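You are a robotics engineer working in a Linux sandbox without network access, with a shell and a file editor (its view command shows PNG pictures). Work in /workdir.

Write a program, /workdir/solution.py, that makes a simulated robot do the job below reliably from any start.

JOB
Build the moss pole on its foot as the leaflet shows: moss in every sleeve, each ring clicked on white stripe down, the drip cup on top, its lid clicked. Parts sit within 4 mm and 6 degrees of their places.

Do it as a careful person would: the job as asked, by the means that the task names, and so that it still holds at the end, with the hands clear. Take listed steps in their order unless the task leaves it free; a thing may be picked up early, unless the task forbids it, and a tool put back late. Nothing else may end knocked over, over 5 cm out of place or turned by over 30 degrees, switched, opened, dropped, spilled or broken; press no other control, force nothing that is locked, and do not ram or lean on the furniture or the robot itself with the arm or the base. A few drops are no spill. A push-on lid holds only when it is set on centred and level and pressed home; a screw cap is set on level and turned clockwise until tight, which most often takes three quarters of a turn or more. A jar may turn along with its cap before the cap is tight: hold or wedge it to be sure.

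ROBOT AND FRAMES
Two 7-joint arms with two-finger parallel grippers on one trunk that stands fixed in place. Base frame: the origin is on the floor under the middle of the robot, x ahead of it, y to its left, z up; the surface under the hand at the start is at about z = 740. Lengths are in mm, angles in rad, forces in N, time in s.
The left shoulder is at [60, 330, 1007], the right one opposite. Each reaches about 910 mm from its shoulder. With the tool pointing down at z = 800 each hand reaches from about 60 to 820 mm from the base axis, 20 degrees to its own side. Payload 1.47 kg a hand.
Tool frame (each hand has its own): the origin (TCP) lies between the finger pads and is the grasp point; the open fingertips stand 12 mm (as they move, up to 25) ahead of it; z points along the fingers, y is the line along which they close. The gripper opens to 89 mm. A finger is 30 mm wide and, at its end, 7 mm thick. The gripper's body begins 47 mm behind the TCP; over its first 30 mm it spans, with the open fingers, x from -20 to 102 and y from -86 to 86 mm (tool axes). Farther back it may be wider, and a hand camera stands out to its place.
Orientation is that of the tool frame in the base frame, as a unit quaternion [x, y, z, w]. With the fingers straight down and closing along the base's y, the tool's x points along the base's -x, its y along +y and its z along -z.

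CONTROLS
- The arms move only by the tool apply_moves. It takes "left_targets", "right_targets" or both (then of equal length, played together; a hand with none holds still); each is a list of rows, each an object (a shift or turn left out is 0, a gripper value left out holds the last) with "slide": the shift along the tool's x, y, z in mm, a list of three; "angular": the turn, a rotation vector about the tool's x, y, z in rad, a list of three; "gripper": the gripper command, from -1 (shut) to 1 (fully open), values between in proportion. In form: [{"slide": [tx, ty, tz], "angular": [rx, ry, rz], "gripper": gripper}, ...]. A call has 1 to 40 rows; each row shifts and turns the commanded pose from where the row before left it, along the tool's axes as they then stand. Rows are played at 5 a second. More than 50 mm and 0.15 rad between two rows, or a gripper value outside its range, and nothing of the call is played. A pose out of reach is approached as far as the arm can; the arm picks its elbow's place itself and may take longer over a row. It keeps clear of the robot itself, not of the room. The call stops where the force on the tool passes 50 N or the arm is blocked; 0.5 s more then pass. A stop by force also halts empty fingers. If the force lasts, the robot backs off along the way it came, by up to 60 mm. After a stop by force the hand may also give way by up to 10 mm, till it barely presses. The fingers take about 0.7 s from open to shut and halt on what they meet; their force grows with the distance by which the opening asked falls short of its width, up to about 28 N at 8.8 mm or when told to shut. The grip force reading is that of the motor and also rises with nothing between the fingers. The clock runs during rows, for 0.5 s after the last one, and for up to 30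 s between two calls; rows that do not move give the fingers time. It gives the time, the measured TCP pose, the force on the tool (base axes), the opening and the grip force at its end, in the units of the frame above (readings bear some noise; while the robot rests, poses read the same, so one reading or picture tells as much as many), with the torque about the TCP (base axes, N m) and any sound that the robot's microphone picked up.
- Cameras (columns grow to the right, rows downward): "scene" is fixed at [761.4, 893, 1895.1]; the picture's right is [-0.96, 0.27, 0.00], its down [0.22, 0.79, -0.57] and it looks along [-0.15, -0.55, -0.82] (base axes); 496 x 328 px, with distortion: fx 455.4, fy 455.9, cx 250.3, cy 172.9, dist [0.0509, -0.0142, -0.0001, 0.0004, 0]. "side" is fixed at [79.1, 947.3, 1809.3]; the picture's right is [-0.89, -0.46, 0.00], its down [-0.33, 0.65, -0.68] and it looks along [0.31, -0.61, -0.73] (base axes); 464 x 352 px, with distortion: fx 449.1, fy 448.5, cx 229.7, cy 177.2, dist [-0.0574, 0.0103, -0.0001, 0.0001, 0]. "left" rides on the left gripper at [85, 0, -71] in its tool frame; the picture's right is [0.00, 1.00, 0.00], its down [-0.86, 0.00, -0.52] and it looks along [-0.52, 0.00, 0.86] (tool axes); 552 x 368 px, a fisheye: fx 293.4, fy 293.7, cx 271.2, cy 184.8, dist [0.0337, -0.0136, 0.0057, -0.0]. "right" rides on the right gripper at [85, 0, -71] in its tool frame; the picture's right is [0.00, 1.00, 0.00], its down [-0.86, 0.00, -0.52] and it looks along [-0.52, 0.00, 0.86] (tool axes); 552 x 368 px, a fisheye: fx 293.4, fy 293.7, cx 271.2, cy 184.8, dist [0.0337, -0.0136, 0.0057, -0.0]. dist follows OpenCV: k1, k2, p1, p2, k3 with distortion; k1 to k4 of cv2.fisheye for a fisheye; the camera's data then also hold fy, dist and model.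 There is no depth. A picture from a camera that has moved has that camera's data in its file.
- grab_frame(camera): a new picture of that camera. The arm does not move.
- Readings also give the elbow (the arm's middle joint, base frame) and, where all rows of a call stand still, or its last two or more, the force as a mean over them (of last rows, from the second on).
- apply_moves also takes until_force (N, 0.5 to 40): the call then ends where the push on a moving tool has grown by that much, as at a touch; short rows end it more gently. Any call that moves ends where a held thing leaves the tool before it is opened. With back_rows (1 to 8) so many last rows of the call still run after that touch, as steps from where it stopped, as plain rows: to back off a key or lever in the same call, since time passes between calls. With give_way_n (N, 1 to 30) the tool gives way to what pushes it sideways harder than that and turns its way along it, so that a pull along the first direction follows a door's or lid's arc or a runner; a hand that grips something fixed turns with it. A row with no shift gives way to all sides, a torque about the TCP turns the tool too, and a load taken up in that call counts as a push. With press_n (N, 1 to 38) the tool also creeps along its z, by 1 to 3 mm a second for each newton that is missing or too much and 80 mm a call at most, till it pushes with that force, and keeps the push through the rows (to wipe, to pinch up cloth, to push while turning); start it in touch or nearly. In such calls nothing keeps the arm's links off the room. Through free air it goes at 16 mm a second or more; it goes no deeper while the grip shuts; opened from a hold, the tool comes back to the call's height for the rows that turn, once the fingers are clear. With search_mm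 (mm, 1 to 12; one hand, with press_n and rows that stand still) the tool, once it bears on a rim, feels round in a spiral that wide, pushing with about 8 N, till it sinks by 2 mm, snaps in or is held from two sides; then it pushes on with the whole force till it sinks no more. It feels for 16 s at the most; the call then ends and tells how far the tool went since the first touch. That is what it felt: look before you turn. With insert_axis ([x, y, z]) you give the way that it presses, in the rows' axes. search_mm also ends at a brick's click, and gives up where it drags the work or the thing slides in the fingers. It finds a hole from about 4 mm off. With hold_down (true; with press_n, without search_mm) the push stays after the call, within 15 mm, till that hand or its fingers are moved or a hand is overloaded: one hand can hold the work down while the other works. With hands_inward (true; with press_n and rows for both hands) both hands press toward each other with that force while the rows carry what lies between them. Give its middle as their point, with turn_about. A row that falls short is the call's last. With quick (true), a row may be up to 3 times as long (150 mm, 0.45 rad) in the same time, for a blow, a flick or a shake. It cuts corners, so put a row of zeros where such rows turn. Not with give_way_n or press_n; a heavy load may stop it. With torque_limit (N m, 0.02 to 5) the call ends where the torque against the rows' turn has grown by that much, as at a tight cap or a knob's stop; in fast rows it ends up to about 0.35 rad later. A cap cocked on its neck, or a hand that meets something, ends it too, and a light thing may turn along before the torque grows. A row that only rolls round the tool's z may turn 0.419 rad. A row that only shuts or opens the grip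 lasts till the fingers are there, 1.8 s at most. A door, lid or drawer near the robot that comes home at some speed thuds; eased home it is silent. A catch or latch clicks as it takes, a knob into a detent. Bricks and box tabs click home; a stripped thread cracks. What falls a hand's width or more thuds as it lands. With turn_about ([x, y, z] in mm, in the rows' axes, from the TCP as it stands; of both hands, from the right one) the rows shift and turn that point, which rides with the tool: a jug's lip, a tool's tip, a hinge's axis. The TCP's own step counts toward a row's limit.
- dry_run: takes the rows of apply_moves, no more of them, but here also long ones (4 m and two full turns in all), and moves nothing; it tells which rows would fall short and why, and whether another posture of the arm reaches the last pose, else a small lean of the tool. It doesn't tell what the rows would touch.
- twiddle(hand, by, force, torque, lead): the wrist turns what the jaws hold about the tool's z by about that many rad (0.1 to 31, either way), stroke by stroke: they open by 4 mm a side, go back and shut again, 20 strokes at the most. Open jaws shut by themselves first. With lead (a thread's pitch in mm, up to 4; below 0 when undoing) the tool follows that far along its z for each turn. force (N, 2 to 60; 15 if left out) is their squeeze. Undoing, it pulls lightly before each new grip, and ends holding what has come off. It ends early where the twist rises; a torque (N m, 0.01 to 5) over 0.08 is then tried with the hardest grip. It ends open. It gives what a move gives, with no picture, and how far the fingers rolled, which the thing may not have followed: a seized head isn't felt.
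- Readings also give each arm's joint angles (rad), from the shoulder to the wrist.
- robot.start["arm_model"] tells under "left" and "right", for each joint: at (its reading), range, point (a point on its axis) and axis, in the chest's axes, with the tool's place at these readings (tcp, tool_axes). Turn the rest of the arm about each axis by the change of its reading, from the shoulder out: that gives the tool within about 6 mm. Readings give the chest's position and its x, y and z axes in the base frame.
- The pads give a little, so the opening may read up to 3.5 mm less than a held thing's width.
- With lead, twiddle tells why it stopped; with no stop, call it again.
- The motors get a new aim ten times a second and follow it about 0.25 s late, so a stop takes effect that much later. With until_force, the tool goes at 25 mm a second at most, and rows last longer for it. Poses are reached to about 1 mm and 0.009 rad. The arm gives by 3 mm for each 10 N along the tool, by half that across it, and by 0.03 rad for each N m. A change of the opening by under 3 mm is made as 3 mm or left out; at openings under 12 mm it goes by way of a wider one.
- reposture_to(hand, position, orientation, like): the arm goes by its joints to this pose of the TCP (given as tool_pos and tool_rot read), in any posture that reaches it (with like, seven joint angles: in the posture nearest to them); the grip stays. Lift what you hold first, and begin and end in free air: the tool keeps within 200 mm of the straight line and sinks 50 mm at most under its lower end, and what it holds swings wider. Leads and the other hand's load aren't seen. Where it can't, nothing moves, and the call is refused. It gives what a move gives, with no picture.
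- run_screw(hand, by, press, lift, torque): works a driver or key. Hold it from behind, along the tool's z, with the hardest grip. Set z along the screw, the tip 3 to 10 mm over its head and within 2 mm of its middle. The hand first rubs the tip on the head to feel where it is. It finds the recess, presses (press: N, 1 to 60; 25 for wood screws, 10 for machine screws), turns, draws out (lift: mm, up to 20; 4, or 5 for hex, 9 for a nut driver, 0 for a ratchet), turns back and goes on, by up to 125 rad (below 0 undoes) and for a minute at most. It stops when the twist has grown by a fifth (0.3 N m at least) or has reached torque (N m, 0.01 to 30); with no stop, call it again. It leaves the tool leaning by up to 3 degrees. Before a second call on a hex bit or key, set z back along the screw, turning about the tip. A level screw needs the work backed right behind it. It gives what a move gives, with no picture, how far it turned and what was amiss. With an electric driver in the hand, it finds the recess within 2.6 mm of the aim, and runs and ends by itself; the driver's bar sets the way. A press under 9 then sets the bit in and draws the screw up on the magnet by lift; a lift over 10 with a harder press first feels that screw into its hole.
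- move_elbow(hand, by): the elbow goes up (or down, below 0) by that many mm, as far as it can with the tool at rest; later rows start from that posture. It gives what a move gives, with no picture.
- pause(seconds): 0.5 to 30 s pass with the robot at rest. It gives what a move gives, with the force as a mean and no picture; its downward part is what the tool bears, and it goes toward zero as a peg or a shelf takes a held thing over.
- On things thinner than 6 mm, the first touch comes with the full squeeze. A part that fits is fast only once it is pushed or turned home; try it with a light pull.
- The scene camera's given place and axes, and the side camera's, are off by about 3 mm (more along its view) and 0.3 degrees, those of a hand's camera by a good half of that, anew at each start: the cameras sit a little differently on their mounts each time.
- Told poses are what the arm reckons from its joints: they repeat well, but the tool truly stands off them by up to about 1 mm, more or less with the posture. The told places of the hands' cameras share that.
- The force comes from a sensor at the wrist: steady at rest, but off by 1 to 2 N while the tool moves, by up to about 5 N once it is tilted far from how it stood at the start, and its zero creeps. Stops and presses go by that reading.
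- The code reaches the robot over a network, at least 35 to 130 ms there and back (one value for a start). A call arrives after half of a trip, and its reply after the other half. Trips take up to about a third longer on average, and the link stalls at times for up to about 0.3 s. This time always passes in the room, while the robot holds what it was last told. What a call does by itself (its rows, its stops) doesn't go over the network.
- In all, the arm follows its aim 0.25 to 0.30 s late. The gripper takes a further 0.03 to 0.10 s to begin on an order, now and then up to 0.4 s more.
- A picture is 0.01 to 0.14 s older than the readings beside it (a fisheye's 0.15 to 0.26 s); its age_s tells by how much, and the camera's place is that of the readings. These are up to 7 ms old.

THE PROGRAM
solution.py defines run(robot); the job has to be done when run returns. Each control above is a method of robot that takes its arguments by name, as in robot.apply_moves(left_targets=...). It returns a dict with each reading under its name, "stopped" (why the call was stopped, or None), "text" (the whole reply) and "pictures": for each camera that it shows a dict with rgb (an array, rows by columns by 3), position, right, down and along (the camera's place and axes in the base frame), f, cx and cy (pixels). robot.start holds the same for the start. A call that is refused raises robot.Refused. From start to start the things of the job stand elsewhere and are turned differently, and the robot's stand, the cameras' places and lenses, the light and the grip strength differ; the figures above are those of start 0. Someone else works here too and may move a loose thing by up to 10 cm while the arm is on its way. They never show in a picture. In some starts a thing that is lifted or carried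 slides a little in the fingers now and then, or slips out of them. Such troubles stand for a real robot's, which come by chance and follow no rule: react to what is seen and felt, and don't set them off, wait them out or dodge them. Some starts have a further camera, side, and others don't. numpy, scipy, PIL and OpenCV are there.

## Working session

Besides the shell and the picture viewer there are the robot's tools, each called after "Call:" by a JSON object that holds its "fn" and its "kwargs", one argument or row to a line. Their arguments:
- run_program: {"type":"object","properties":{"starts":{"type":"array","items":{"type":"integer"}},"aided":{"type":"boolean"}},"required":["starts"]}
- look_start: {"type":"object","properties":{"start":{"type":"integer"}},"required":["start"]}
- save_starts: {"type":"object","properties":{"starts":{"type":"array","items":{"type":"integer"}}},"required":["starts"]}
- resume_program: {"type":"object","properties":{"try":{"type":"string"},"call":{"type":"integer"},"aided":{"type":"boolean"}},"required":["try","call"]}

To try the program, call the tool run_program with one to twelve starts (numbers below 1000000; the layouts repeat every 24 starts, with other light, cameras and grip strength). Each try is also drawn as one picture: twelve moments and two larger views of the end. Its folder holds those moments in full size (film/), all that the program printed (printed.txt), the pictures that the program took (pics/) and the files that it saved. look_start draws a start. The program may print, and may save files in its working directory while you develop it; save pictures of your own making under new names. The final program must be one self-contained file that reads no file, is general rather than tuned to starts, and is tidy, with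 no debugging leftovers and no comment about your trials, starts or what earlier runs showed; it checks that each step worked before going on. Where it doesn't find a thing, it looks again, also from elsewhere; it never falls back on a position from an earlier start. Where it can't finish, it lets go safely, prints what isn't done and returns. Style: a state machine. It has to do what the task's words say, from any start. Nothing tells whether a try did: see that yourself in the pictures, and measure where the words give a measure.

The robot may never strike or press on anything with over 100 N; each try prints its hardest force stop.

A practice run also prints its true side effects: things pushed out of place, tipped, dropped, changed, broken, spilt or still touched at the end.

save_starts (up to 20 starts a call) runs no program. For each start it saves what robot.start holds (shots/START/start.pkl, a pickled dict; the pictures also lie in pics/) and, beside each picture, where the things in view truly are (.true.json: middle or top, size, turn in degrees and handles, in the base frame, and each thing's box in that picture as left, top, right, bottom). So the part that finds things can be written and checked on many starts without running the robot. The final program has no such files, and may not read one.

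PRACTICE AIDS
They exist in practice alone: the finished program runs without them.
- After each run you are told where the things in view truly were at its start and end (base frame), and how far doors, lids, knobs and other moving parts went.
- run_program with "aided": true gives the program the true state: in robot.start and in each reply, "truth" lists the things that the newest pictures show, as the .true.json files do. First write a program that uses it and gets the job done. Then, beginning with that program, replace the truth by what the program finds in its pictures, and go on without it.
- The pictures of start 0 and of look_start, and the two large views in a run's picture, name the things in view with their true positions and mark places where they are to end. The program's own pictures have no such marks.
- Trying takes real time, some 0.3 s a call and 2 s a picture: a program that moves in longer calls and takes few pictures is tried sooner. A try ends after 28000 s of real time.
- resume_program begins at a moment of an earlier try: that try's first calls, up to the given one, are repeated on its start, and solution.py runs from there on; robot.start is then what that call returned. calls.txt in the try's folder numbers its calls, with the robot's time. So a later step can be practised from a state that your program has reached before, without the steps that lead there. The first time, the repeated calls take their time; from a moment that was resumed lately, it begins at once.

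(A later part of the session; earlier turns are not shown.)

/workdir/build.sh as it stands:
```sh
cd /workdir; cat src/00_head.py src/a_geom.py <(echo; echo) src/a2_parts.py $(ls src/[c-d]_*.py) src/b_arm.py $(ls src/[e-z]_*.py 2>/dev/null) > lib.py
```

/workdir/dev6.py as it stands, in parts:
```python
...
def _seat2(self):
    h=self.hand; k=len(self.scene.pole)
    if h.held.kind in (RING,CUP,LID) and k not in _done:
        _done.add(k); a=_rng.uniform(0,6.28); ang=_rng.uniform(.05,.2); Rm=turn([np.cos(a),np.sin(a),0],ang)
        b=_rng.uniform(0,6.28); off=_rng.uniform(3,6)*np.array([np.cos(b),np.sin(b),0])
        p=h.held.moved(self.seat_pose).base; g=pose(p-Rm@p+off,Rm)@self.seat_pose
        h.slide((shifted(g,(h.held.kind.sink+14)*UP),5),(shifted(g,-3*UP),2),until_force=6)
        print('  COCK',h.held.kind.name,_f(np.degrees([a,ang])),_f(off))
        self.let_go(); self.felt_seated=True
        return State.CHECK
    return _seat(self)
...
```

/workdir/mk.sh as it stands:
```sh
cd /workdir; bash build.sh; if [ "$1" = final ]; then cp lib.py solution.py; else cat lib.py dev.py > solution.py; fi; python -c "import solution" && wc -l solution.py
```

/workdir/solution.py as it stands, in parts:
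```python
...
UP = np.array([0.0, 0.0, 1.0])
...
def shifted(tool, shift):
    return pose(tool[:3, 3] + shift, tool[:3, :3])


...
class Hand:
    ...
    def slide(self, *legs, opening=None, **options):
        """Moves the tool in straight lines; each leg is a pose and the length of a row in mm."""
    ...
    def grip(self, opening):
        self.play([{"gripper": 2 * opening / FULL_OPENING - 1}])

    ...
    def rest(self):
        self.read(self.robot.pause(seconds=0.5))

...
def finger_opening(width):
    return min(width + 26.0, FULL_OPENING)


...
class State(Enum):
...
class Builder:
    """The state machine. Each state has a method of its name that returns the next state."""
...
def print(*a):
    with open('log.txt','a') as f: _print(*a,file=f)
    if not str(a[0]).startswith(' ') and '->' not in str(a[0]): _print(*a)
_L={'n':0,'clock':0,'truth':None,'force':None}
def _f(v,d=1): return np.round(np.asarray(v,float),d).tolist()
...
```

```bash
cd /workdir && cat src/e_hand* && cat runs/036_start61/log.txt | head -60
```

```text
class Hand:
    """One arm with its gripper and camera: the commands to it and what it last reported."""

    def __init__(self, robot, name):
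        self.robot, self.name, self.arm = robot, name, Arm(robot.start, name)
        self.held = None  # the part in its fingers, in the tool frame
        self.held_width = 0.0
        self.corrections = []  # estimates of how far ahead of its told place the camera sits
        self.board_tone = np.array([0.21, -0.34, -0.84])  # the board's colour to its camera
        self.clicks = 0  # heard since the last part clicked; a pop takes one back
        self.read(robot.start)
        self.aim = self.tool  # the commanded pose

    def read(self, reply):
        def own(key):
            return np.array(reply[f"{self.name}_{key}"], float)

        self.tool = pose(own("tool_pos"), Rotation.from_quat(own("tool_rot")).as_matrix())
        self.joints, self.opening = own("joint angles"), float(own("grip_width"))
        self.stopped = reply.get("stopped")
        for line in reply.get("text", "").splitlines():
            if line.startswith("heard"):
                self.clicks += line.count("snap") + line.count("click") - line.count("pop")

    @property
    def correction(self):
        return float(np.median(self.corrections or [0.0]))

    def calibrate(self, view, seen, known):
        """Learns the camera's place from a part of known height; tells how much too high the view is."""
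        self.corrections.append(np.clip(view.correction + seen.middle[2] - known.middle[2], -8, 8))
        return self.correction - view.correction

    @property
    def dazzle(self):
        """From 0 to 1, how far the camera burns the board out."""
        return ramp(self.board_tone[2], -0.15, 0.15)

    @property
    def load(self):
        """The held part where it is now, as a list."""
        return [self.held.moved(self.tool)] if self.held else []

    @property
    def lost_load(self):
        return self.held is not None and self.opening < self.held_width - 8

    @property
    def fits_on_pole(self):
        """Whether the held part can be put on the pole without the fingers touching that."""
        held, tip = self.held, fingertip(self.held_width)
        lowest = min((np.array([x, 0, tip]) - held.base) @ held.axis for x in (-15, 15))
        return lowest > held.kind.finger_floor - held.kind.leeway and angle_between(held.axis, -UP) < 0.6

    def play(self, rows, **options):
        """Plays rows; tells whether they all ran."""
        for first in range(0, len(rows), 40):
            targets = {f"{self.name}_targets": rows[first:first + 40]}
            try:
                self.read(self.robot.apply_moves(**targets, **options))
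            except self.robot.Refused as refusal:
                self.stopped = str(refusal)
            if self.stopped:
                self.aim = self.tool
                return False
        return True

    def slide(self, *legs, opening=None, **options):
        """Moves the tool in straight lines; each leg is a pose and the length of a row in mm."""
        rows = []
        for goal, step in legs:
            shift = goal[:3, 3] - self.aim[:3, 3]
            twist = Rotation.from_matrix(self.aim[:3, :3].T @ goal[:3, :3]).as_rotvec()
            count = int(max(np.linalg.norm(shift) / step, np.linalg.norm(twist) / 0.1)) + 1
            for index in range(count):
                axes = self.aim[:3, :3] @ turn(twist, index / count)
                rows.append({"slide": (shift @ axes / count).tolist(), "angular": (twist / count).tolist()})
            self.aim = goal
        if opening is not None:
            rows[0]["gripper"] = 2 * opening / FULL_OPENING - 1
        return self.play(rows, **options)

    def rise(self, height, opening=None):
        return self.slide((shifted(self.aim, height * UP), 25), opening=opening)

    def grip(self, opening):
        self.play([{"gripper": 2 * opening / FULL_OPENING - 1}])

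    def reposture(self, joints):
        """Goes by the joints to a posture; tells whether it got there."""
        goal = self.arm.tools(joints[None])[0]
        try:
            self.read(self.robot.reposture_to(
                hand=self.name, position=goal[:3, 3].tolist(), like=joints.tolist(),
                orientation=Rotation.from_matrix(goal[:3, :3]).as_quat().tolist()))
        except self.robot.Refused:
            return False
        self.aim = self.tool if self.stopped else goal
        return not self.stopped

    def rest(self):
        self.read(self.robot.pause(seconds=0.5))

    def look(self):
        self.rest()
        picture = self.robot.grab_frame(camera=self.name)["pictures"][self.name]
        return View(picture, self.tool, self.opening, self.correction)


  22.5 v4 survey->CHOOSE cpu3.1 board[380.0, -180.0] sleeve[464.6, 88.2, 791.5]/0 sleeve[260.0, 91.5, 791.5]/0 sleeve[385.3, 155.2, 791.5]/0 moss[370.5, 40.0, 788.5]/0 moss[525.7, 195.5, 788.5]/0 moss[516.3, -201.5, 788.5]/0 ring[506.0, -382.5, 763.5]/0 ring[268.9, -108.1, 763.5]/0 ring[219.5, -428.2, 763.5]/0 lid[458.5, -488.0, 762.5]/0 cup[420.6, -295.6, 774.0]/0 foot[414.3, -180.5, 763.0]/0
  32.6 v4 choose->APPROACH cpu3.0 left sleeve[464.6, 88.2, 791.5]/0 relay=False cost11.3 z[-0.19, -0.05, -0.98] q[-0.4, 0.4, 1.0, 2.0, -0.2, 1.1, 0.9]
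Step 1: the sleeve is not where it was seen.
  33.8 v5 approach->CHOOSE cpu0.2 sleeve[464.6, 88.2, 791.5]/0
  38.2 v5 choose->APPROACH cpu2.9 left sleeve[458.6, -10.3, 791.5]/0 relay=False cost8.6 z[0.0, 0.0, -1.0] q[-0.1, 0.4, 0.9, 1.9, -0.4, 1.0, 0.7]
  43.0 v6 approach->GRASP cpu0.1 sleeve[459.2, -9.6, 791.5]/0
  47.7 v7 grasp->CARRY cpu0.1 sleeve[459.1, -9.7, 791.7]/1 q0.96 held[-0.2, 0.0, 77.4] tilt0.1 w47.5 c0.2
  49.1 v7 carry->AIM cpu0.1 
  51.9 v8 aim->SEAT cpu0.1  held[-0.0, 0.4, 76.9] tilt-0.2 w47.5 c0.4 qh0.94 n2 rim[415.5, -181.8, 777.2] qs0.91 seat[416.0, -181.8, 838.1]
      !56.9 left at [415.8, -181.3, 838.4] F[0.1, 0.3, 0.0] w47.5  the force on the tool changed by as much as was asked []
  57.9 v8 seat->CHECK cpu0.0  at[415.8, -181.3, 838.4] clicks=0
  61.4 v9 check->CHOOSE cpu0.1 sleeve[415.6, -182.0, 803.4]/0 q0.76
  65.3 v9 choose->APPROACH cpu2.7 left moss[516.3, -201.5, 788.5]/0 relay=False cost6.4 z[0.1, -0.17, -0.98] q[0.4, 0.8, 0.7, 1.3, -0.6, 1.0, 0.1]
  70.0 v10 approach->GRASP cpu0.1 moss[516.8, -202.7, 788.5]/0
  74.3 v11 grasp->CARRY cpu0.1 moss[516.8, -202.7, 788.6]/1 q0.86 held[-11.8, 0.0, 82.4] tilt11.2 w40.0 c0.5
  76.1 v11 carry->AIM cpu0.0 
  79.1 v12 aim->SEAT cpu0.1  held[-12.2, -0.1, 81.6] tilt12.3 w40.0 c0.5 qh0.85 n2 rim[414.8, -182.3, 846.0] qs0.94 seat[414.8, -176.6, 846.3]
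  87.1 v12 seat->CHECK cpu0.0  at[414.6, -177.6, 875.8] clicks=0
  90.4 v13 check->CHOOSE cpu0.1 sleeve[414.6, -181.9, 803.5]/0 q0.72
  95.5 v13 choose->APPROACH cpu2.6 left ring[268.9, -108.1, 763.5]/0 relay=False cost10.0 z[0.0, 0.0, -1.0] q[-1.0, -0.3, 2.0, 2.1, 0.4, 0.9, -1.2]
 101.9 v14 approach->GRASP cpu0.1 ring[268.0, -109.7, 763.5]/0
 106.7 v15 grasp->CARRY cpu0.1 ring[268.2, -109.7, 764.7]/0 q0.97 held[0.2, 0.0, 24.5] tilt-0.2 w55.3 c0.5
      refused it found no way there; nothing moved
      reposture left False [400.0, -126.0, 895.0] [0.27, 0.53, 0.8, 1.71, -0.42, 1.08, -0.11] [-1.2, -0.88, 1.19, 0.38, 0.81, -0.14, -1.14]
      refused it found no way there; nothing moved
      reposture left False [400.0, -126.0, 895.0] [0.27, 0.53, 0.8, 1.71, -0.42, 1.08, -0.11] [-0.91, -0.66, 0.9, 0.29, 0.61, -0.11, -0.86]
      refused it found no way there; nothing moved
      reposture left False [400.0, -126.0, 895.0] [0.27, 0.53, 0.8, 1.71, -0.42, 1.08, -0.11] [-0.91, -0.66, 0.9, 0.29, 0.61, -0.11, -0.86]
 111.7 v15 carry->AIM cpu0.6 
 114.6 v16 aim->SEAT cpu0.1  held[0.6, 0.2, 24.0] tilt-0.1 w55.3 c0.5 qh0.95 n12 rim[415.2, -182.1, 846.0] qs0.67 seat[415.2, -181.5, 860.1]
      !119.0 left at [415.4, -182.0, 862.4] F[0.1, -0.2, 0.6] w55.3  the force on the tool changed by as much as was asked []
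      !122.7 left at [416.1, -183.2, 861.2] F[-0.1, -0.3, 1.7] w55.3  the force on the tool changed by as much as was asked ['heard: snap']
 124.6 v16 seat->CHECK cpu0.0  at[414.7, -180.3, 860.2] clicks=1
 128.1 v17 check->CHOOSE cpu0.1 ring[415.2, -181.6, 851.2]/0 q0.97
 140.1 v17 choose->APPROACH cpu2.5 right sleeve[386.1, 155.5, 791.5]/0 relay=False cost12.1 z[0.0, 0.0, -1.0] q[0.4, 0.6, 0.8, 1.6, -0.4, 1.1, 2.0]
 145.8 v18 approach->GRASP cpu0.1 sleeve[387.7, 155.8, 791.5]/0
 150.7 v19 grasp->CARRY cpu0.1 sleeve[387.2, 155.7, 791.5]/1 q0.98 held[-0.3, 0.0, 78.1] tilt-0.1 w48.1 c-0.0
 152.8 v19 carry->AIM cpu0.1 
 155.4 v20 aim->SEAT cpu0.1  held[-0.4, -1.0, 78.1] tilt-0.3 w48.1 c0.7 qh0.99 n2 rim[416.3, -179.2, 865.7] qs0.94 seat[415.4, -180.0, 927.8]
      !160.3 right at [415.1, -179.8, 927.1] F[-0.5, 0.4, 0.9] w48.1  the force on the tool changed by as much as was asked []
 161.4 v20 seat->CHECK cpu0.0  at[415.1, -179.8, 927.1] clicks=0
 164.9 v21 check->CHOOSE cpu0.1 sleeve[416.5, -179.8, 891.1]/0 q0.87
 169.3 v21 choose->APPROACH cpu2.1 right moss[371.2, 40.3, 788.5]/0 relay=False cost9.1 z[0.0, 0.0, -1.0] q[-1.2, -0.3, 2.0, 2.1, 0.4, 0.9, 2.4]
 173.9 v22 approach->GRASP cpu0.1 moss[373.0, 40.7, 788.5]/0
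 178.8 v23 grasp->CARRY cpu0.1 moss[372.5, 40.4, 788.2]/1 q0.89 held[0.3, 0.0, 80.4] tilt0.1 w40.0 c0.4
 180.6 v23 carry->AIM cpu0.1 
 183.5 v24 aim->SEAT cpu0.1  held[-0.8, -0.5, 80.0] tilt1.4 w40.0 c0.8 qh0.94 n2 rim[415.5, -180.7, 934.5] qs0.99 seat[416.0, -179.5, 932.4]
 191.7 v24 seat->CHECK cpu0.0  at[415.8, -179.4, 961.2] clicks=0
 194.9 v25 check->CHOOSE cpu0.1 sleeve[415.8, -180.4, 891.1]/0 q0.84
 200.0 v25 choose->APPROACH cpu1.8 right ring[506.0, -382.5, 763.5]/0 relay=False cost10.7 z[0.0, 0.0, -1.0] q[-1.9, -0.3, 1.7, 2.2, 0.4, 0.9, 2.5]
 206.4 v26 approach->GRASP cpu0.1 ring[504.9, -381.3, 763.5]/0
 211.2 v27 grasp->CARRY cpu0.1 ring[504.9, -380.9, 764.3]/1 q0.91 held[-0.2, 0.0, 25.2] tilt0.1 w55.6 c1.3
 214.4 v27 carry->AIM cpu0.3 
 217.3 v28 aim->SEAT cpu0.1  held[-0.1, -0.5, 24.5] tilt0.5 w55.6 c0.9 qh0.97 n2 rim[415.6, -180.3, 933.5] qs0.94 seat[415.3, -179.9, 948.0]
      !221.7 right at [415.4, -180.2, 949.9] F[-0.2, 0.3, 1.2] w55.6  the force on the tool changed by as much as was asked []
      !225.0 right at [418.7, -178.2, 941.9] F[-2.7, 0.3, 20.8] w55.3 None ['heard: snap']
      push end [418.7, -178.2, 941.9] F[-2.7, 0.3, 20.8]
 227.3 v28 seat->CHECK cpu0.0  at[415.4, -180.5, 941.1] clicks=1
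 230.7 v29 check->CHOOSE cpu0.1 ring[415.4, -180.5, 939.3]/0 q0.99
 236.8 v29 choose->APPROACH cpu1.6 right sleeve[260.0, 91.5, 791.5]/0 relay=False cost10.0 z[0.0, 0.0, -1.0] q[-0.8, -0.3, 1.8, 2.2, 0.4, 0.9, 2.4]
```

```bash
cd /workdir && sed -i 's/self.felt_seated=True/self.felt=1/' dev6.py && cat > dev7.py <<'EOF'


# ---- practice only: lets a part go over the socket, to exercise the check after a slip ----
_seat=Builder.seat
_done=set()
def _seat2(self):
    h=self.hand; k=len(self.scene.pole)
    if k not in _done and _rng.uniform()<.45:
        _done.add(k)
        b=_rng.uniform(0,6.28); off=_rng.choice([0,2,4,7])*np.array([np.cos(b),np.sin(b),0])
        h.slide((shifted(self.seat_pose,off+(h.held.kind.sink+_rng.uniform(2,8))*UP),5))
        print('  LETGO',h.held.kind.name,_f(off))
        h.grip(finger_opening(h.held_width)); h.rest()
        return State.RECOVER
    _done.add(k)
    return _seat(self)
Builder.seat=_seat2
_ck=Builder.check
def _ck2(self):
    r=_ck(self); p=self.scene.pole[0].base
    print('  TRUE',_f(self.askew),[(t['name'].split()[-1],t['centre'],t['tilt']) for t in _L['truth'] if np.hypot(t['centre'][0]-p[0],t['centre'][1]-p[1])<25 and t['name'].split()[-1] not in('board',)][-3:])
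    return r
Builder.check=_ck2
_run=run
def run(robot):
    global _rng
    _rng=np.random.default_rng(int(abs(robot.start['left_tool_pos'][0])*10)); _run(robot)
EOF
bash mk.sh && cat dev7.py >> solution.py && python -c "import solution"
```

```text
2008 solution.py
```

Call:
{"fn": "run_program", "kwargs": {
  "starts": [3,8,14,20],
  "aided": true
}}

```text
start 3: the program ran to its end; ended at 537 s after 296 calls; force stops 0; side effects: none; picture: runs/037_start3/film.png
truly, at the start (base frame, mm): cast pole foot middle [345.0, -124.0, 763.0], turned -92.0 degrees; black mesh sleeve middle [578.0, 56.0, 791.0], turned -76.0 degrees; pressed moss core middle [296.0, 12.0, 788.0], turned 70.0 degrees; black mesh sleeve middle [546.0, -205.0, 791.0], turned -74.0 degrees; pressed moss core middle [310.0, 78.0, 788.0], turned -15.0 degrees; black mesh sleeve middle [397.0, 178.0, 791.0], turned -122.0 degrees; pressed moss core middle [410.0, 56.0, 788.0], turned 82.0 degrees; white drip cup middle [255.0, -447.0, 770.0], turned -167.0 degrees; green joining ring middle [284.0, -326.0, 763.0], turned -1.0 degrees; green joining ring middle [401.0, -381.0, 763.0], turned 70.0 degrees; green joining ring middle [374.0, -541.0, 763.0], turned 82.0 degrees; blue drip lid middle [499.0, -466.0, 762.0], turned -84.0 degrees; moss pole kit board middle [430.0, -160.0, 744.0], turned -90.0 degrees; moss pole leaflet middle [775.0, -309.0, 873.0], turned -101.0 degrees
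truly, at the end (base frame, mm): cast pole foot middle [345.0, -124.0, 763.0], turned -92.0 degrees; black mesh sleeve middle [346.0, -124.0, 803.0], turned -113.0 degrees; pressed moss core middle [205.0, 26.0, 66.0], turned 174.0 degrees; black mesh sleeve middle [346.0, -123.0, 891.0], turned -42.0 degrees; pressed moss core middle [345.0, -124.0, 891.0], turned 14.0 degrees; black mesh sleeve middle [346.0, -123.0, 980.0], turned -92.0 degrees; pressed moss core middle [345.0, -123.0, 803.0], turned 28.0 degrees; white drip cup middle [255.0, -447.0, 770.0], turned -167.0 degrees; green joining ring middle [346.0, -124.0, 851.0], turned -18.0 degrees; green joining ring middle [346.0, -123.0, 939.0], turned 146.0 degrees; green joining ring middle [374.0, -541.0, 763.0], turned 82.0 degrees; blue drip lid middle [499.0, -466.0, 762.0], turned -84.0 degrees
Step 1: the sleeve has slipped out of the fingers.
Step 2: the moss has slipped out of the fingers.
Step 5: the moss has slipped out of the fingers.
Step 5: the moss is not seen in its place.
Step 5: the part or the pole has shifted.
Step 5: the moss did not find its seat.
Step 5: the part or the pole has shifted.
Step 6: the ring has slipped out of the fingers.
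Step 8: there is no clear way to a moss.
Step 8: no moss is to be seen.
Not done, because no moss is to be seen. Still to go on the pole: moss, ring, cup, lid.

start 8: the program ran to its end; ended at 824 s after 406 calls; force stops 0; side effects: none; picture: runs/037_start8/film.png
truly, at the start (base frame, mm): cast pole foot middle [490.0, 14.0, 763.0], turned 6.0 degrees; black mesh sleeve middle [523.0, 179.0, 791.0], turned 84.0 degrees; pressed moss core middle [370.0, 250.0, 788.0], turned 110.0 degrees; black mesh sleeve middle [347.0, 405.0, 791.0], turned 25.0 degrees; pressed moss core middle [623.0, 219.0, 788.0], turned 109.0 degrees; black mesh sleeve middle [461.0, 367.0, 791.0], turned 102.0 degrees; pressed moss core middle [326.0, 137.0, 788.0], turned 134.0 degrees; white drip cup middle [630.0, -123.0, 774.0], turned 117.0 degrees; green joining ring middle [432.0, -156.0, 763.0], turned -176.0 degrees; green joining ring middle [308.0, -219.0, 761.0], turned 142.0 degrees; green joining ring middle [328.0, -74.0, 763.0], turned 110.0 degrees; blue drip lid middle [563.0, -290.0, 762.0], turned -94.0 degrees; moss pole kit board middle [480.0, -10.0, 744.0], turned -90.0 degrees; moss pole leaflet middle [850.0, -111.0, 873.0], turned -101.0 degrees
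truly, at the end (base frame, mm): cast pole foot middle [490.0, 14.0, 763.0], turned 6.0 degrees; black mesh sleeve middle [490.0, 14.0, 803.0], turned 74.0 degrees; pressed moss core middle [370.0, 250.0, 788.0], turned 110.0 degrees; black mesh sleeve middle [347.0, 405.0, 791.0], turned 25.0 degrees; pressed moss core middle [495.0, -220.0, 769.0], turned -165.0 degrees; black mesh sleeve middle [559.0, -136.0, 773.0], turned -150.0 degrees; pressed moss core middle [491.0, 15.0, 803.0], turned 100.0 degrees; white drip cup middle [631.0, -122.0, 774.0], turned 116.0 degrees; green joining ring middle [490.0, 14.0, 851.0], turned -161.0 degrees; green joining ring middle [308.0, -219.0, 761.0], turned 142.0 degrees; green joining ring middle [324.0, -76.0, 763.0], turned 116.0 degrees; blue drip lid middle [563.0, -290.0, 762.0], turned -94.0 degrees
Step 1: the sleeve has slipped out of the fingers.
Step 4: the sleeve has slipped out of the fingers.
Step 5: the moss has slipped out of the fingers.
Step 6: the ring did not find its seat.
Step 6: the pole's top is not to be seen.
Step 6: the pole's top is not to be seen.
Step 6: the pole's top is not to be seen.
Step 6: the pole's top is not to be seen.
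Step 6: the pole's top is not to be seen.
Step 6: the pole's top is not to be seen.
Step 6: the pole's top is not to be seen.
Step 6: the pole's top is not to be seen.
Step 6: the pole's top is not to be seen.
Step 6: the pole's top is not to be seen.
Step 6: the pole's top is not to be seen.
Step 6: the pole's top is not to be seen.
Step 6: the pole's top is not to be seen.
Step 6: the pole's top is not to be seen.
Not done, because the pole's top is not to be seen. Still to go on the pole: ring, sleeve, moss, ring, cup, lid.

start 14: the program ran to its end; ended at 470 s after 297 calls; force stops 0; side effects: none; picture: runs/037_start14/film.png
truly, at the start (base frame, mm): cast pole foot middle [323.0, -69.0, 763.0], turned 32.0 degrees; black mesh sleeve middle [377.0, 424.0, 764.0], turned -179.0 degrees; pressed moss core middle [279.0, 315.0, 788.0], turned -44.0 degrees; black mesh sleeve middle [224.0, 235.0, 791.0], turned -157.0 degrees; pressed moss core middle [508.0, 152.0, 788.0], turned 38.0 degrees; black mesh sleeve middle [323.0, 193.0, 791.0], turned -120.0 degrees; pressed moss core middle [226.0, 121.0, 788.0], turned -84.0 degrees; white drip cup middle [308.0, -463.0, 774.0], turned -179.0 degrees; green joining ring middle [249.0, -208.0, 763.0], turned 140.0 degrees; green joining ring middle [493.0, -233.0, 763.0], turned 179.0 degrees; green joining ring middle [213.0, -386.0, 762.0], turned -50.0 degrees; blue drip lid middle [398.0, -373.0, 762.0], turned -68.0 degrees; moss pole kit board middle [380.0, -60.0, 744.0], turned -90.0 degrees; moss pole leaflet middle [689.0, -263.0, 873.0], turned -87.0 degrees
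truly, at the end (base frame, mm): cast pole foot middle [323.0, -69.0, 763.0], turned 32.0 degrees; black mesh sleeve middle [322.0, -70.0, 979.0], turned 162.0 degrees; pressed moss core middle [322.0, -70.0, 979.0], turned -25.0 degrees; black mesh sleeve middle [323.0, -69.0, 891.0], turned 146.0 degrees; pressed moss core middle [322.0, -70.0, 891.0], turned -19.0 degrees; black mesh sleeve middle [324.0, -69.0, 803.0], turned -175.0 degrees; pressed moss core middle [324.0, -68.0, 803.0], turned -107.0 degrees; white drip cup middle [322.0, -69.0, 1050.0], turned -73.0 degrees; green joining ring middle [324.0, -69.0, 851.0], turned 167.0 degrees; green joining ring middle [323.0, -69.0, 939.0], turned -179.0 degrees; green joining ring middle [322.0, -70.0, 1027.0], turned -79.0 degrees; blue drip lid middle [322.0, -69.0, 1082.0], turned -37.0 degrees
Step 1: the sleeve has slipped out of the fingers.
Step 2: the moss has slipped out of the fingers.
Step 3: the ring has slipped out of the fingers.
The moss pole is built.

start 20: the program ran to its end; ended at 591 s after 389 calls; force stops 0; side effects: mp moss0 is still touched; picture: runs/037_start20/film.png
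truly, at the start (base frame, mm): cast pole foot middle [415.0, -113.0, 763.0], turned -88.0 degrees; black mesh sleeve middle [223.0, 87.0, 791.0], turned -71.0 degrees; pressed moss core middle [419.0, 41.0, 788.0], turned -2.0 degrees; black mesh sleeve middle [519.0, 141.0, 791.0], turned 128.0 degrees; pressed moss core middle [489.0, 51.0, 788.0], turned -140.0 degrees; black mesh sleeve middle [403.0, 154.0, 791.0], turned -169.0 degrees; pressed moss core middle [357.0, 82.0, 788.0], turned 101.0 degrees; white drip cup middle [328.0, -455.0, 774.0], turned 81.0 degrees; green joining ring middle [278.0, -77.0, 763.0], turned -125.0 degrees; green joining ring middle [237.0, -248.0, 763.0], turned 87.0 degrees; green joining ring middle [235.0, -429.0, 763.0], turned -58.0 degrees; blue drip lid middle [507.0, -381.0, 762.0], turned -23.0 degrees; moss pole kit board middle [380.0, -114.0, 744.0], turned -88.0 degrees; moss pole leaflet middle [757.0, -215.0, 873.0], turned -109.0 degrees
truly, at the end (base frame, mm): cast pole foot middle [415.0, -113.0, 763.0], turned -88.0 degrees; black mesh sleeve middle [415.0, -113.0, 891.0], turned -87.0 degrees; pressed moss core middle [168.0, -324.0, 758.0], turned 0.0 degrees; black mesh sleeve middle [415.0, -113.0, 803.0], turned 53.0 degrees; pressed moss core middle [416.0, -112.0, 803.0], turned 174.0 degrees; black mesh sleeve middle [416.0, -113.0, 980.0], turned -154.0 degrees; pressed moss core middle [415.0, -113.0, 891.0], turned 70.0 degrees; white drip cup middle [328.0, -455.0, 774.0], turned 81.0 degrees; green joining ring middle [415.0, -113.0, 939.0], turned -169.0 degrees; green joining ring middle [415.0, -113.0, 851.0], turned 115.0 degrees; green joining ring middle [235.0, -429.0, 763.0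], turned -58.0 degrees; blue drip lid middle [507.0, -381.0, 762.0], turned -23.0 degrees
Step 3: the ring has slipped out of the fingers.
Step 5: the moss has slipped out of the fingers.
Step 5: the moss is not seen in its place.
Step 6: the hand met something on its way down.
Step 6: the ring is not where it was seen.
Step 6: the ring has slipped out of the fingers.
Step 8: there is no clear way to a moss.
Step 8: the moss is not between the fingers.
Step 8: the moss is not between the fingers.
Step 8: the moss is not between the fingers.
Step 8: the moss is not between the fingers.
Step 8: the moss is not between the fingers.
Step 8: the moss is not between the fingers.
Step 8: the moss is not between the fingers.
Step 8: the moss is not between the fingers.
Step 8: the moss is not between the fingers.
Step 8: the moss is not between the fingers.
Step 8: the moss is not between the fingers.
Step 8: the moss is not between the fingers.
Step 8: the moss is not between the fingers.
Step 8: the moss is not between the fingers.
Not done, because the moss is not between the fingers. Still to go on the pole: moss, ring, cup, lid.
```

```bash
cd /workdir && for s in 3 8 20; do echo "== $s"; grep -v "refused\|reposture" runs/037_start$s/log.txt | cut -c1-260 | grep -n -A7 "LETGO moss" | head -70; done
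```

```text
== 3
21:  LETGO moss [-0.0, 0.0, 0.0]
22-Step 2: the moss has slipped out of the fingers.
23-  99.4 v12 recover->CHECK cpu0.0 
24- 102.5 v13 check->CHOOSE cpu0.1 sleeve[346.2, -125.4, 803.8]/0 q0.83
25-  TRUE [0.1, -0.2, 0.0] [('foot', [345.0, -124.0, 763.0], 0), ('sleeve', [345.0, -124.0, 803.0], 0), ('core', [344.0, -123.0, 803.0], 0)]
26- 109.5 v13 choose->APPROACH cpu2.7 left ring[284.0, -325.1, 763.5]/0 relay=False cost9.5 z[0.0, 0.0, -1.0] q[0.8, 1.3, 1.4, 0.8, -1.2, 1.6, -1.8]
27- 115.8 v14 approach->GRASP cpu0.1 ring[280.8, -326.7, 763.5]/0
28- 120.6 v15 grasp->CARRY cpu0.1 ring[280.7, -326.7, 764.1]/1 q1.00 held[-0.4, 0.0, 25.6] tilt-0.0 w55.2 c2.7
--
50:  LETGO moss [1.7, -3.6, 0.0]
51-      !190.3 left at [347.1, -129.8, 1019.0] F[0.2, 0.3, 0.0] w65.6 None ['heard: thud']
52-      !191.5 left at [347.1, -129.8, 1019.0] F[0.1, 0.3, 0.0] w65.6 None ['heard: thud']
53-Step 5: the moss has slipped out of the fingers.
54- 194.2 v24 recover->CHECK cpu0.0 
55-Step 5: the moss is not seen in its place.
56- 200.5 v26 check->SURVEY cpu0.2 sleeve[341.0, -113.8, 892.9]/0 q0.85
57-  TRUE [0.0, 0.0, 0.0] [('sleeve', [342.0, -117.0, 895.0], 12), ('core', [344.0, -123.0, 803.0], 0), ('ring', [345.0, -124.0, 851.0], 0)]
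== 8
54:  LETGO moss [5.5, -4.3, 0.0]
55-Step 5: the moss has slipped out of the fingers.
56- 200.9 v25 recover->CHECK cpu0.0 
57- 203.8 v26 check->STRAIGHTEN cpu0.2 sleeve[487.1, 13.7, 891.6]/0 q0.41
58-  TRUE [-1.2, 13.2, 0.0] [('sleeve', [489.0, 21.0, 895.0], 10), ('core', [490.0, 14.0, 803.0], 0), ('ring', [490.0, 15.0, 851.0], 0)]
59-      !209.9 left at [487.3, 29.3, 952.6] F[0.0, -0.4, 0.4] w73.9  the force on the tool changed by as much as was asked []
60- 209.9 v26 straighten->CHECK cpu0.0 
61- 213.0 v27 check->STRAIGHTEN cpu0.2 sleeve[486.4, 11.4, 891.8]/1 q0.44
== 20
51:  LETGO moss [3.9, 5.8, 0.0]
52-      !193.5 right at [420.6, -107.1, 1022.2] F[0.1, 0.4, -0.1] w65.7 None ['heard: thud']
53-Step 5: the moss has slipped out of the fingers.
54- 197.2 v25 recover->CHECK cpu0.0 
55-Step 5: the moss is not seen in its place.
56- 203.2 v27 check->SURVEY cpu0.1 sleeve[414.0, -113.3, 891.6]/0 q0.79
57-  TRUE [0.0, 0.0, 0.0] [('sleeve', [415.0, -113.0, 803.0], 0), ('core', [416.0, -112.0, 803.0], 0), ('ring', [415.0, -113.0, 851.0], 0)]
58- 235.1 v31 survey->CHOOSE cpu1.6 board[380.0, -116.0] sleeve[403.5, 152.4, 791.5]/0 moss[357.3, 81.0, 788.5]/0 ring[279.1, -78.0, 763.5]/0 ring[234.4, -428.8, 763.5]/0 lid[505.8, -380.2, 762.5]/0 cup[327.4, -453.6, 774.0]/0 moss[164.0, -325.1, 760.4]/90 foot[4
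```

```bash
cd /workdir && grep -v "refused\|reposture" runs/037_start8/log.txt | cut -c1-300 | sed -n 50,100p; echo; grep -v "refused\|reposture" runs/037_start20/log.txt | cut -c1-300 | sed -n '58,125p'
```

```text
 185.9 v23 approach->GRASP cpu0.1 moss[622.1, 219.1, 788.5]/0
 190.5 v24 grasp->CARRY cpu0.1 moss[622.1, 218.9, 788.0]/1 q0.87 held[-0.1, -0.0, 81.0] tilt-0.1 w40.3 c-1.2
 191.9 v24 carry->AIM cpu0.1 
 194.3 v25 aim->SEAT cpu0.1  held[-0.8, 0.3, 80.9] tilt1.8 w40.3 c-1.1 qh0.93 n2 rim[488.7, 14.0, 934.1] qs0.99 seat[489.8, 15.3, 933.0]
  LETGO moss [5.5, -4.3, 0.0]
Step 5: the moss has slipped out of the fingers.
 200.9 v25 recover->CHECK cpu0.0 
 203.8 v26 check->STRAIGHTEN cpu0.2 sleeve[487.1, 13.7, 891.6]/0 q0.41
  TRUE [-1.2, 13.2, 0.0] [('sleeve', [489.0, 21.0, 895.0], 10), ('core', [490.0, 14.0, 803.0], 0), ('ring', [490.0, 15.0, 851.0], 0)]
      !209.9 left at [487.3, 29.3, 952.6] F[0.0, -0.4, 0.4] w73.9  the force on the tool changed by as much as was asked []
 209.9 v26 straighten->CHECK cpu0.0 
 213.0 v27 check->STRAIGHTEN cpu0.2 sleeve[486.4, 11.4, 891.8]/1 q0.44
  TRUE [-0.6, 13.6, 0.0] [('sleeve', [489.0, 21.0, 895.0], 10), ('core', [490.0, 14.0, 803.0], 0), ('ring', [490.0, 15.0, 851.0], 0)]
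      !215.7 left at [488.3, 27.9, 952.7] F[-0.2, -0.3, 1.2] w73.9  the force on the tool changed by as much as was asked []
 215.7 v27 straighten->CHECK cpu0.0 
 218.8 v28 check->STRAIGHTEN cpu0.2 sleeve[486.4, 11.2, 891.6]/1 q0.45
  TRUE [-0.6, 13.6, 0.0] [('sleeve', [489.0, 21.0, 895.0], 10), ('core', [490.0, 14.0, 803.0], 0), ('ring', [490.0, 15.0, 851.0], 0)]
      !221.4 left at [487.7, 28.4, 952.6] F[-0.1, 0.0, 1.4] w73.9  the force on the tool changed by as much as was asked []
 221.4 v28 straighten->CHECK cpu0.0 
 224.5 v29 check->STRAIGHTEN cpu0.2 sleeve[486.4, 11.3, 891.8]/1 q0.46
  TRUE [-0.6, 13.7, 0.0] [('sleeve', [489.0, 21.0, 895.0], 10), ('core', [490.0, 14.0, 803.0], 0), ('ring', [490.0, 15.0, 851.0], 0)]
      !227.2 left at [488.4, 28.6, 952.7] F[0.0, -0.5, 1.2] w73.9  the force on the tool changed by as much as was asked []
 227.2 v29 straighten->CHECK cpu0.0 
 230.3 v30 check->CHOOSE cpu0.2 sleeve[486.5, 10.9, 891.8]/1 q0.46
  TRUE [-0.6, 13.7, 0.0] [('sleeve', [489.0, 21.0, 895.0], 10), ('core', [490.0, 13.0, 803.0], 0), ('ring', [490.0, 14.0, 851.0], 0)]
 234.6 v30 choose->APPROACH cpu2.1 left ring[326.5, -73.2, 763.5]/0 relay=False cost8.4 z[0.0, 0.0, -1.0] q[-1.1, -0.3, 2.0, 2.1, 0.4, 0.9, -1.4]
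 241.0 v31 approach->GRASP cpu0.1 ring[326.9, -74.0, 763.5]/0
 245.6 v32 grasp->CARRY cpu0.1 ring[326.9, -74.7, 764.3]/1 q0.95 held[0.5, 0.0, 24.9] tilt-0.1 w55.7 c-1.0
 248.7 v32 carry->AIM cpu0.4 
 251.7 v33 aim->SEAT cpu0.4  held[0.5, 0.0, 24.9] tilt-0.1 w54.8 c-0.9 qh0.05 n48 rim[496.8, 12.8, 934.1] qs0.17 seat[496.8, 13.3, 949.0]
      !255.0 left at [497.2, 13.3, 963.5] F[0.0, -0.1, 1.2] w54.8  the force on the tool changed by as much as was asked []
      !258.0 left at [496.8, 13.2, 939.4] F[0.1, -0.2, -0.1] w54.8 None ['heard: thud']
Step 6: the ring did not find its seat.
 259.0 v33 seat->CARRY cpu0.0  held[0.5, 0.0, 24.9] tilt-0.1 w54.8 c-0.9 at[496.9, 13.8, 983.9] clicks=0
 262.0 v33 carry->AIM cpu0.3 
Step 6: the pole's top is not to be seen.
 263.1 v34 aim->SURVEY cpu0.4  held[0.5, 0.0, 24.9] tilt-0.1 w54.8 c-0.9 qh0.05 n48 rimNone qs0.35 seat[496.8, 13.3, 949.0]
 292.6 v38 survey->CARRY cpu2.0 board[476.0, -8.0] sleeve[346.6, 406.1, 791.5]/0 moss[369.3, 250.9, 788.5]/0 ring[306.2, -218.8, 761.8]/16 lid[561.6, -291.6, 762.5]/0 cup[635.2, -121.8, 774.0]/0 foot[489.3, 13.7, 763.0]/0 sleeve[489.3, 13.7, 803.5]/0 moss[489.3, 13.7, 803.5]/0 ring[489.3, 13.7, 850.
 300.6 v38 carry->AIM cpu0.3 
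Step 6: the pole's top is not to be seen.
 301.7 v39 aim->SURVEY cpu0.4  held[0.5, 0.0, 24.9] tilt-0.1 w54.8 c-0.9 qh0.05 n48 rimNone qs0.00 seat[496.8, 13.3, 949.0]
 336.1 v43 survey->CARRY cpu2.3 board[476.0, -8.0] sleeve[346.6, 406.0, 791.5]/0 moss[369.4, 250.8, 788.5]/0 ring[306.3, -219.1, 761.8]/16 lid[562.3, -291.7, 762.5]/0 cup[635.7, -122.2, 774.0]/0 foot[489.5, 13.5, 763.0]/0 sleeve[489.5, 13.5, 803.5]/0 moss[489.5, 13.5, 803.5]/0 ring[489.5, 13.5, 850.
 343.8 v43 carry->AIM cpu0.3 
Step 6: the pole's top is not to be seen.
 344.9 v44 aim->SURVEY cpu0.4  held[0.5, 0.0, 24.9] tilt-0.1 w54.8 c-0.9 qh0.05 n48 rimNone qs0.00 seat[496.8, 13.3, 949.0]
 377.8 v48 survey->CARRY cpu2.7 board[476.0, -8.0] sleeve[346.6, 405.9, 791.5]/0 moss[369.4, 250.7, 788.5]/0 ring[306.1, -219.0, 761.8]/16 lid[561.8, -291.5, 762.5]/0 cup[635.4, -122.2, 774.0]/0 foot[489.4, 13.5, 763.0]/0 sleeve[489.4, 13.5, 803.5]/0 moss[489.4, 13.5, 803.5]/0 ring[489.4, 13.5, 850.
 385.0 v48 carry->AIM cpu0.1 
Step 6: the pole's top is not to be seen.
 386.1 v49 aim->SURVEY cpu0.5  held[0.5, 0.0, 24.9] tilt-0.1 w54.8 c-0.9 qh0.05 n48 rimNone qs0.02 seat[496.8, 13.3, 949.0]
 416.6 v53 survey->CARRY cpu2.8 board[476.0, -8.0] sleeve[346.5, 406.0, 791.5]/0 moss[369.3, 250.8, 788.5]/0 ring[306.2, -219.1, 761.8]/16 lid[561.9, -291.6, 762.5]/0 cup[635.3, -121.9, 774.0]/0 foot[489.4, 13.7, 763.0]/0 sleeve[489.4, 13.7, 803.5]/0 moss[489.4, 13.7, 803.5]/0 ring[489.4, 13.7, 850.
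 426.6 v53 carry->AIM cpu0.3 

 235.1 v31 survey->CHOOSE cpu1.6 board[380.0, -116.0] sleeve[403.5, 152.4, 791.5]/0 moss[357.3, 81.0, 788.5]/0 ring[279.1, -78.0, 763.5]/0 ring[234.4, -428.8, 763.5]/0 lid[505.8, -380.2, 762.5]/0 cup[327.4, -453.6, 774.0]/0 moss[164.0, -325.1, 760.4]/90 foot[415.4, -113.8, 763.0]/0 sleeve[415.4, -11
 242.7 v31 choose->APPROACH cpu1.5 left moss[357.3, 81.0, 788.5]/0 relay=False cost12.0 z[0.0, 0.0, -1.0] q[1.8, -0.3, -1.0, 2.4, -0.4, 0.9, 1.2]
 247.2 v32 approach->GRASP cpu0.1 moss[354.9, 81.8, 788.5]/0
 251.3 v33 grasp->CARRY cpu0.1 moss[355.5, 81.8, 788.2]/1 q0.92 held[0.8, -0.0, 80.7] tilt0.1 w39.9 c-1.2
 253.1 v33 carry->AIM cpu0.1 
 255.5 v34 aim->SEAT cpu0.1  held[0.3, 0.4, 80.7] tilt1.3 w39.9 c-1.0 qh0.95 n2 rim[414.4, -112.4, 934.2] qs0.93 seat[412.4, -111.5, 932.9]
 263.6 v34 seat->CHECK cpu0.0  at[412.6, -111.5, 962.4] clicks=0
 266.8 v35 check->CHOOSE cpu0.1 sleeve[414.8, -112.0, 891.0]/0 q0.85
  TRUE [0.7, 0.3, 0.0] [('core', [416.0, -112.0, 803.0], 0), ('core', [416.0, -113.0, 891.0], 0), ('ring', [415.0, -113.0, 851.0], 0)]
 274.3 v35 choose->APPROACH cpu2.2 left ring[279.1, -78.0, 763.5]/0 relay=False cost10.0 z[0.0, 0.0, -1.0] q[-0.8, -0.3, 1.9, 2.2, 0.4, 0.9, 0.0]
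      !280.6 left at [277.7, -77.2, 784.9] F[-0.2, 0.6, 1.2] w82.1  the force on the tool changed by as much as was asked []
Step 6: the hand met something on its way down.
 283.2 v36 approach->CHOOSE cpu0.1 ring[278.4, -76.6, 763.5]/0
 286.8 v36 choose->APPROACH cpu1.9 left ring[278.4, -76.6, 763.5]/0 relay=False cost10.7 z[0.0, 0.0, -1.0] q[-0.8, -0.3, 1.8, 2.2, 0.4, 0.9, -0.8]
Step 6: the ring is not where it was seen.
 287.9 v37 approach->CHOOSE cpu0.1 ring[278.4, -76.6, 763.5]/0
 300.8 v37 choose->APPROACH cpu2.4 right ring[327.1, -16.8, 763.5]/0 relay=False cost10.2 z[0.0, 0.0, -1.0] q[2.4, -0.6, -1.4, 2.3, -0.7, 1.0, 1.7]
 307.0 v38 approach->GRASP cpu0.1 ring[326.9, -18.4, 763.5]/0
 311.8 v39 grasp->CARRY cpu0.1 ring[326.3, -18.2, 764.1]/0 q1.00 held[-0.5, 0.0, 25.2] tilt0.1 w55.5 c-0.1
 315.6 v39 carry->AIM cpu0.4 
 319.2 v40 aim->SEAT cpu0.1  held[-0.6, 1.1, 25.5] tilt0.1 w55.5 c-0.4 qh0.93 n2 rim[415.2, -113.6, 933.7] qs0.89 seat[416.4, -113.5, 949.2]
  LETGO ring [-1.0, 3.9, 0.0]
Step 6: the ring has slipped out of the fingers.
 325.6 v40 recover->CHECK cpu0.0 
 328.5 v41 check->STRAIGHTEN cpu0.1 ring[414.6, -113.9, 939.9]/0 q1.00
  TRUE [-1.0, 0.5, 0.0] [('core', [416.0, -113.0, 891.0], 0), ('ring', [415.0, -113.0, 940.0], 0), ('ring', [415.0, -113.0, 851.0], 0)]
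      !335.1 right at [415.6, -112.4, 954.6] F[0.0, 0.5, 1.3] w55.9  the force on the tool changed by as much as was asked []
 336.4 v41 straighten->CHECK cpu0.0 
 339.5 v42 check->PRESS cpu0.1 ring[414.6, -113.9, 940.0]/0 q1.00
  TRUE [-1.1, 0.7, 0.0] [('core', [415.0, -113.0, 891.0], 0), ('ring', [415.0, -113.0, 940.0], 0), ('ring', [415.0, -113.0, 851.0], 0)]
      !347.9 right at [418.6, -109.4, 961.6] F[0.5, 0.0, 1.5] w0.0  the force on the tool changed by as much as was asked ['heard: snap']
 349.4 v42 press->CHECK cpu0.0 
 353.1 v43 check->CHOOSE cpu0.1 ring[415.1, -113.6, 939.1]/0 q0.99
  TRUE [-0.2, 0.4, 0.0] [('core', [415.0, -113.0, 891.0], 0), ('ring', [415.0, -113.0, 939.0], 0), ('ring', [415.0, -113.0, 851.0], 0)]
 357.1 v43 choose->APPROACH cpu1.8 right sleeve[401.5, 154.2, 791.5]/0 relay=False cost9.9 z[0.0, 0.0, -1.0] q[1.5, 0.6, -0.7, 1.6, 0.4, 1.1, 2.5]
 361.5 v44 approach->GRASP cpu0.1 sleeve[403.1, 154.7, 791.5]/0
 366.2 v45 grasp->CARRY cpu0.1 sleeve[402.8, 155.1, 791.1]/0 q0.97 held[-0.4, 0.0, 77.8] tilt0.1 w47.9 c-0.6
 368.0 v45 carry->AIM cpu0.1 
 370.7 v46 aim->SEAT cpu0.1  held[-0.7, 1.2, 77.9] tilt-0.1 w47.9 c-0.4 qh0.99 n2 rim[414.9, -112.7, 953.3] qs0.96 seat[416.1, -113.6, 1015.2]
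      !375.7 right at [417.1, -113.1, 1014.8] F[-0.1, 0.3, 0.1] w47.9  the force on the tool changed by as much as was asked []
 376.9 v46 seat->CHECK cpu0.0  at[416.1, -114.0, 1014.8] clicks=0
 380.7 v47 check->CHOOSE cpu0.1 sleeve[415.5, -112.9, 978.9]/0 q0.89
  TRUE [0.3, -0.6, 0.0] [('core', [415.0, -113.0, 891.0], 0), ('ring', [415.0, -113.0, 939.0], 0), ('ring', [415.0, -113.0, 851.0], 0)]
Step 8: there is no clear way to a moss.
 386.3 v47 choose->SURVEY cpu1.5 
 418.0 v51 survey->CHOOSE cpu1.8 board[380.0, -116.0] ring[234.6, -429.3, 763.5]/0 lid[506.1, -380.4, 762.5]/0 cup[327.9, -453.9, 774.0]/0 moss[168.4, -324.9, 760.4]/90 foot[415.6, -113.8, 763.0]/0 sleeve[415.6, -113.8, 803.5]/0 moss[415.6, -113.8, 803.5]/0 ring[415.6, -113.8, 850.5]/0 sleeve[415.6,
 424.2 v51 choose->APPROACH cpu0.5 right moss[168.4, -324.9, 760.4]/90 relay=True cost31.4 z[-0.61, 0.5, -0.61] q[0.4, -0.4, -0.9, 2.7, -0.0, 1.6, 1.5]
 427.3 v52 approach->GRASP cpu0.1 moss[167.3, -322.5, 760.4]/90
Step 8: the moss is not between the fingers.
 433.8 v53 grasp->APPROACH cpu0.1 moss[167.3, -322.7, 758.2]/89 q0.82
 440.4 v54 approach->GRASP cpu0.1 moss[167.4, -322.3, 760.4]/90
Step 8: the moss is not between the fingers.
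 447.1 v55 grasp->APPROACH cpu0.1 moss[167.0, -322.2, 757.8]/90 q0.83
 450.5 v56 approach->GRASP cpu0.1 moss[167.4, -322.5, 760.4]/90
Step 8: the moss is not between the fingers.
 457.4 v57 grasp->APPROACH cpu0.1 moss[167.3, -323.0, 757.6]/90 q0.82
 462.9 v58 approach->GRASP cpu0.1 moss[167.5, -325.4, 760.4]/90
Step 8: the moss is not between the fingers.
 469.5 v59 grasp->APPROACH cpu0.1 moss[167.3, -322.9, 757.5]/89 q0.83
 475.2 v60 approach->GRASP cpu0.1 moss[167.5, -324.3, 760.4]/90
Step 8: the moss is not between the fingers.
 481.7 v61 grasp->APPROACH cpu0.1 moss[167.2, -322.9, 757.7]/89 q0.82
 487.4 v62 approach->GRASP cpu0.1 moss[167.5, -325.2, 760.4]/90
Step 8: the moss is not between the fingers.
 493.7 v63 grasp->APPROACH cpu0.1 moss[167.4, -323.4, 757.7]/89 q0.81
 499.3 v64 approach->GRASP cpu0.1 moss[167.4, -325.2, 760.4]/90
Step 8: the moss is not between the fingers.
 506.0 v65 grasp->APPROACH cpu0.1 moss[167.5, -323.2, 757.3]/89 q0.86
```

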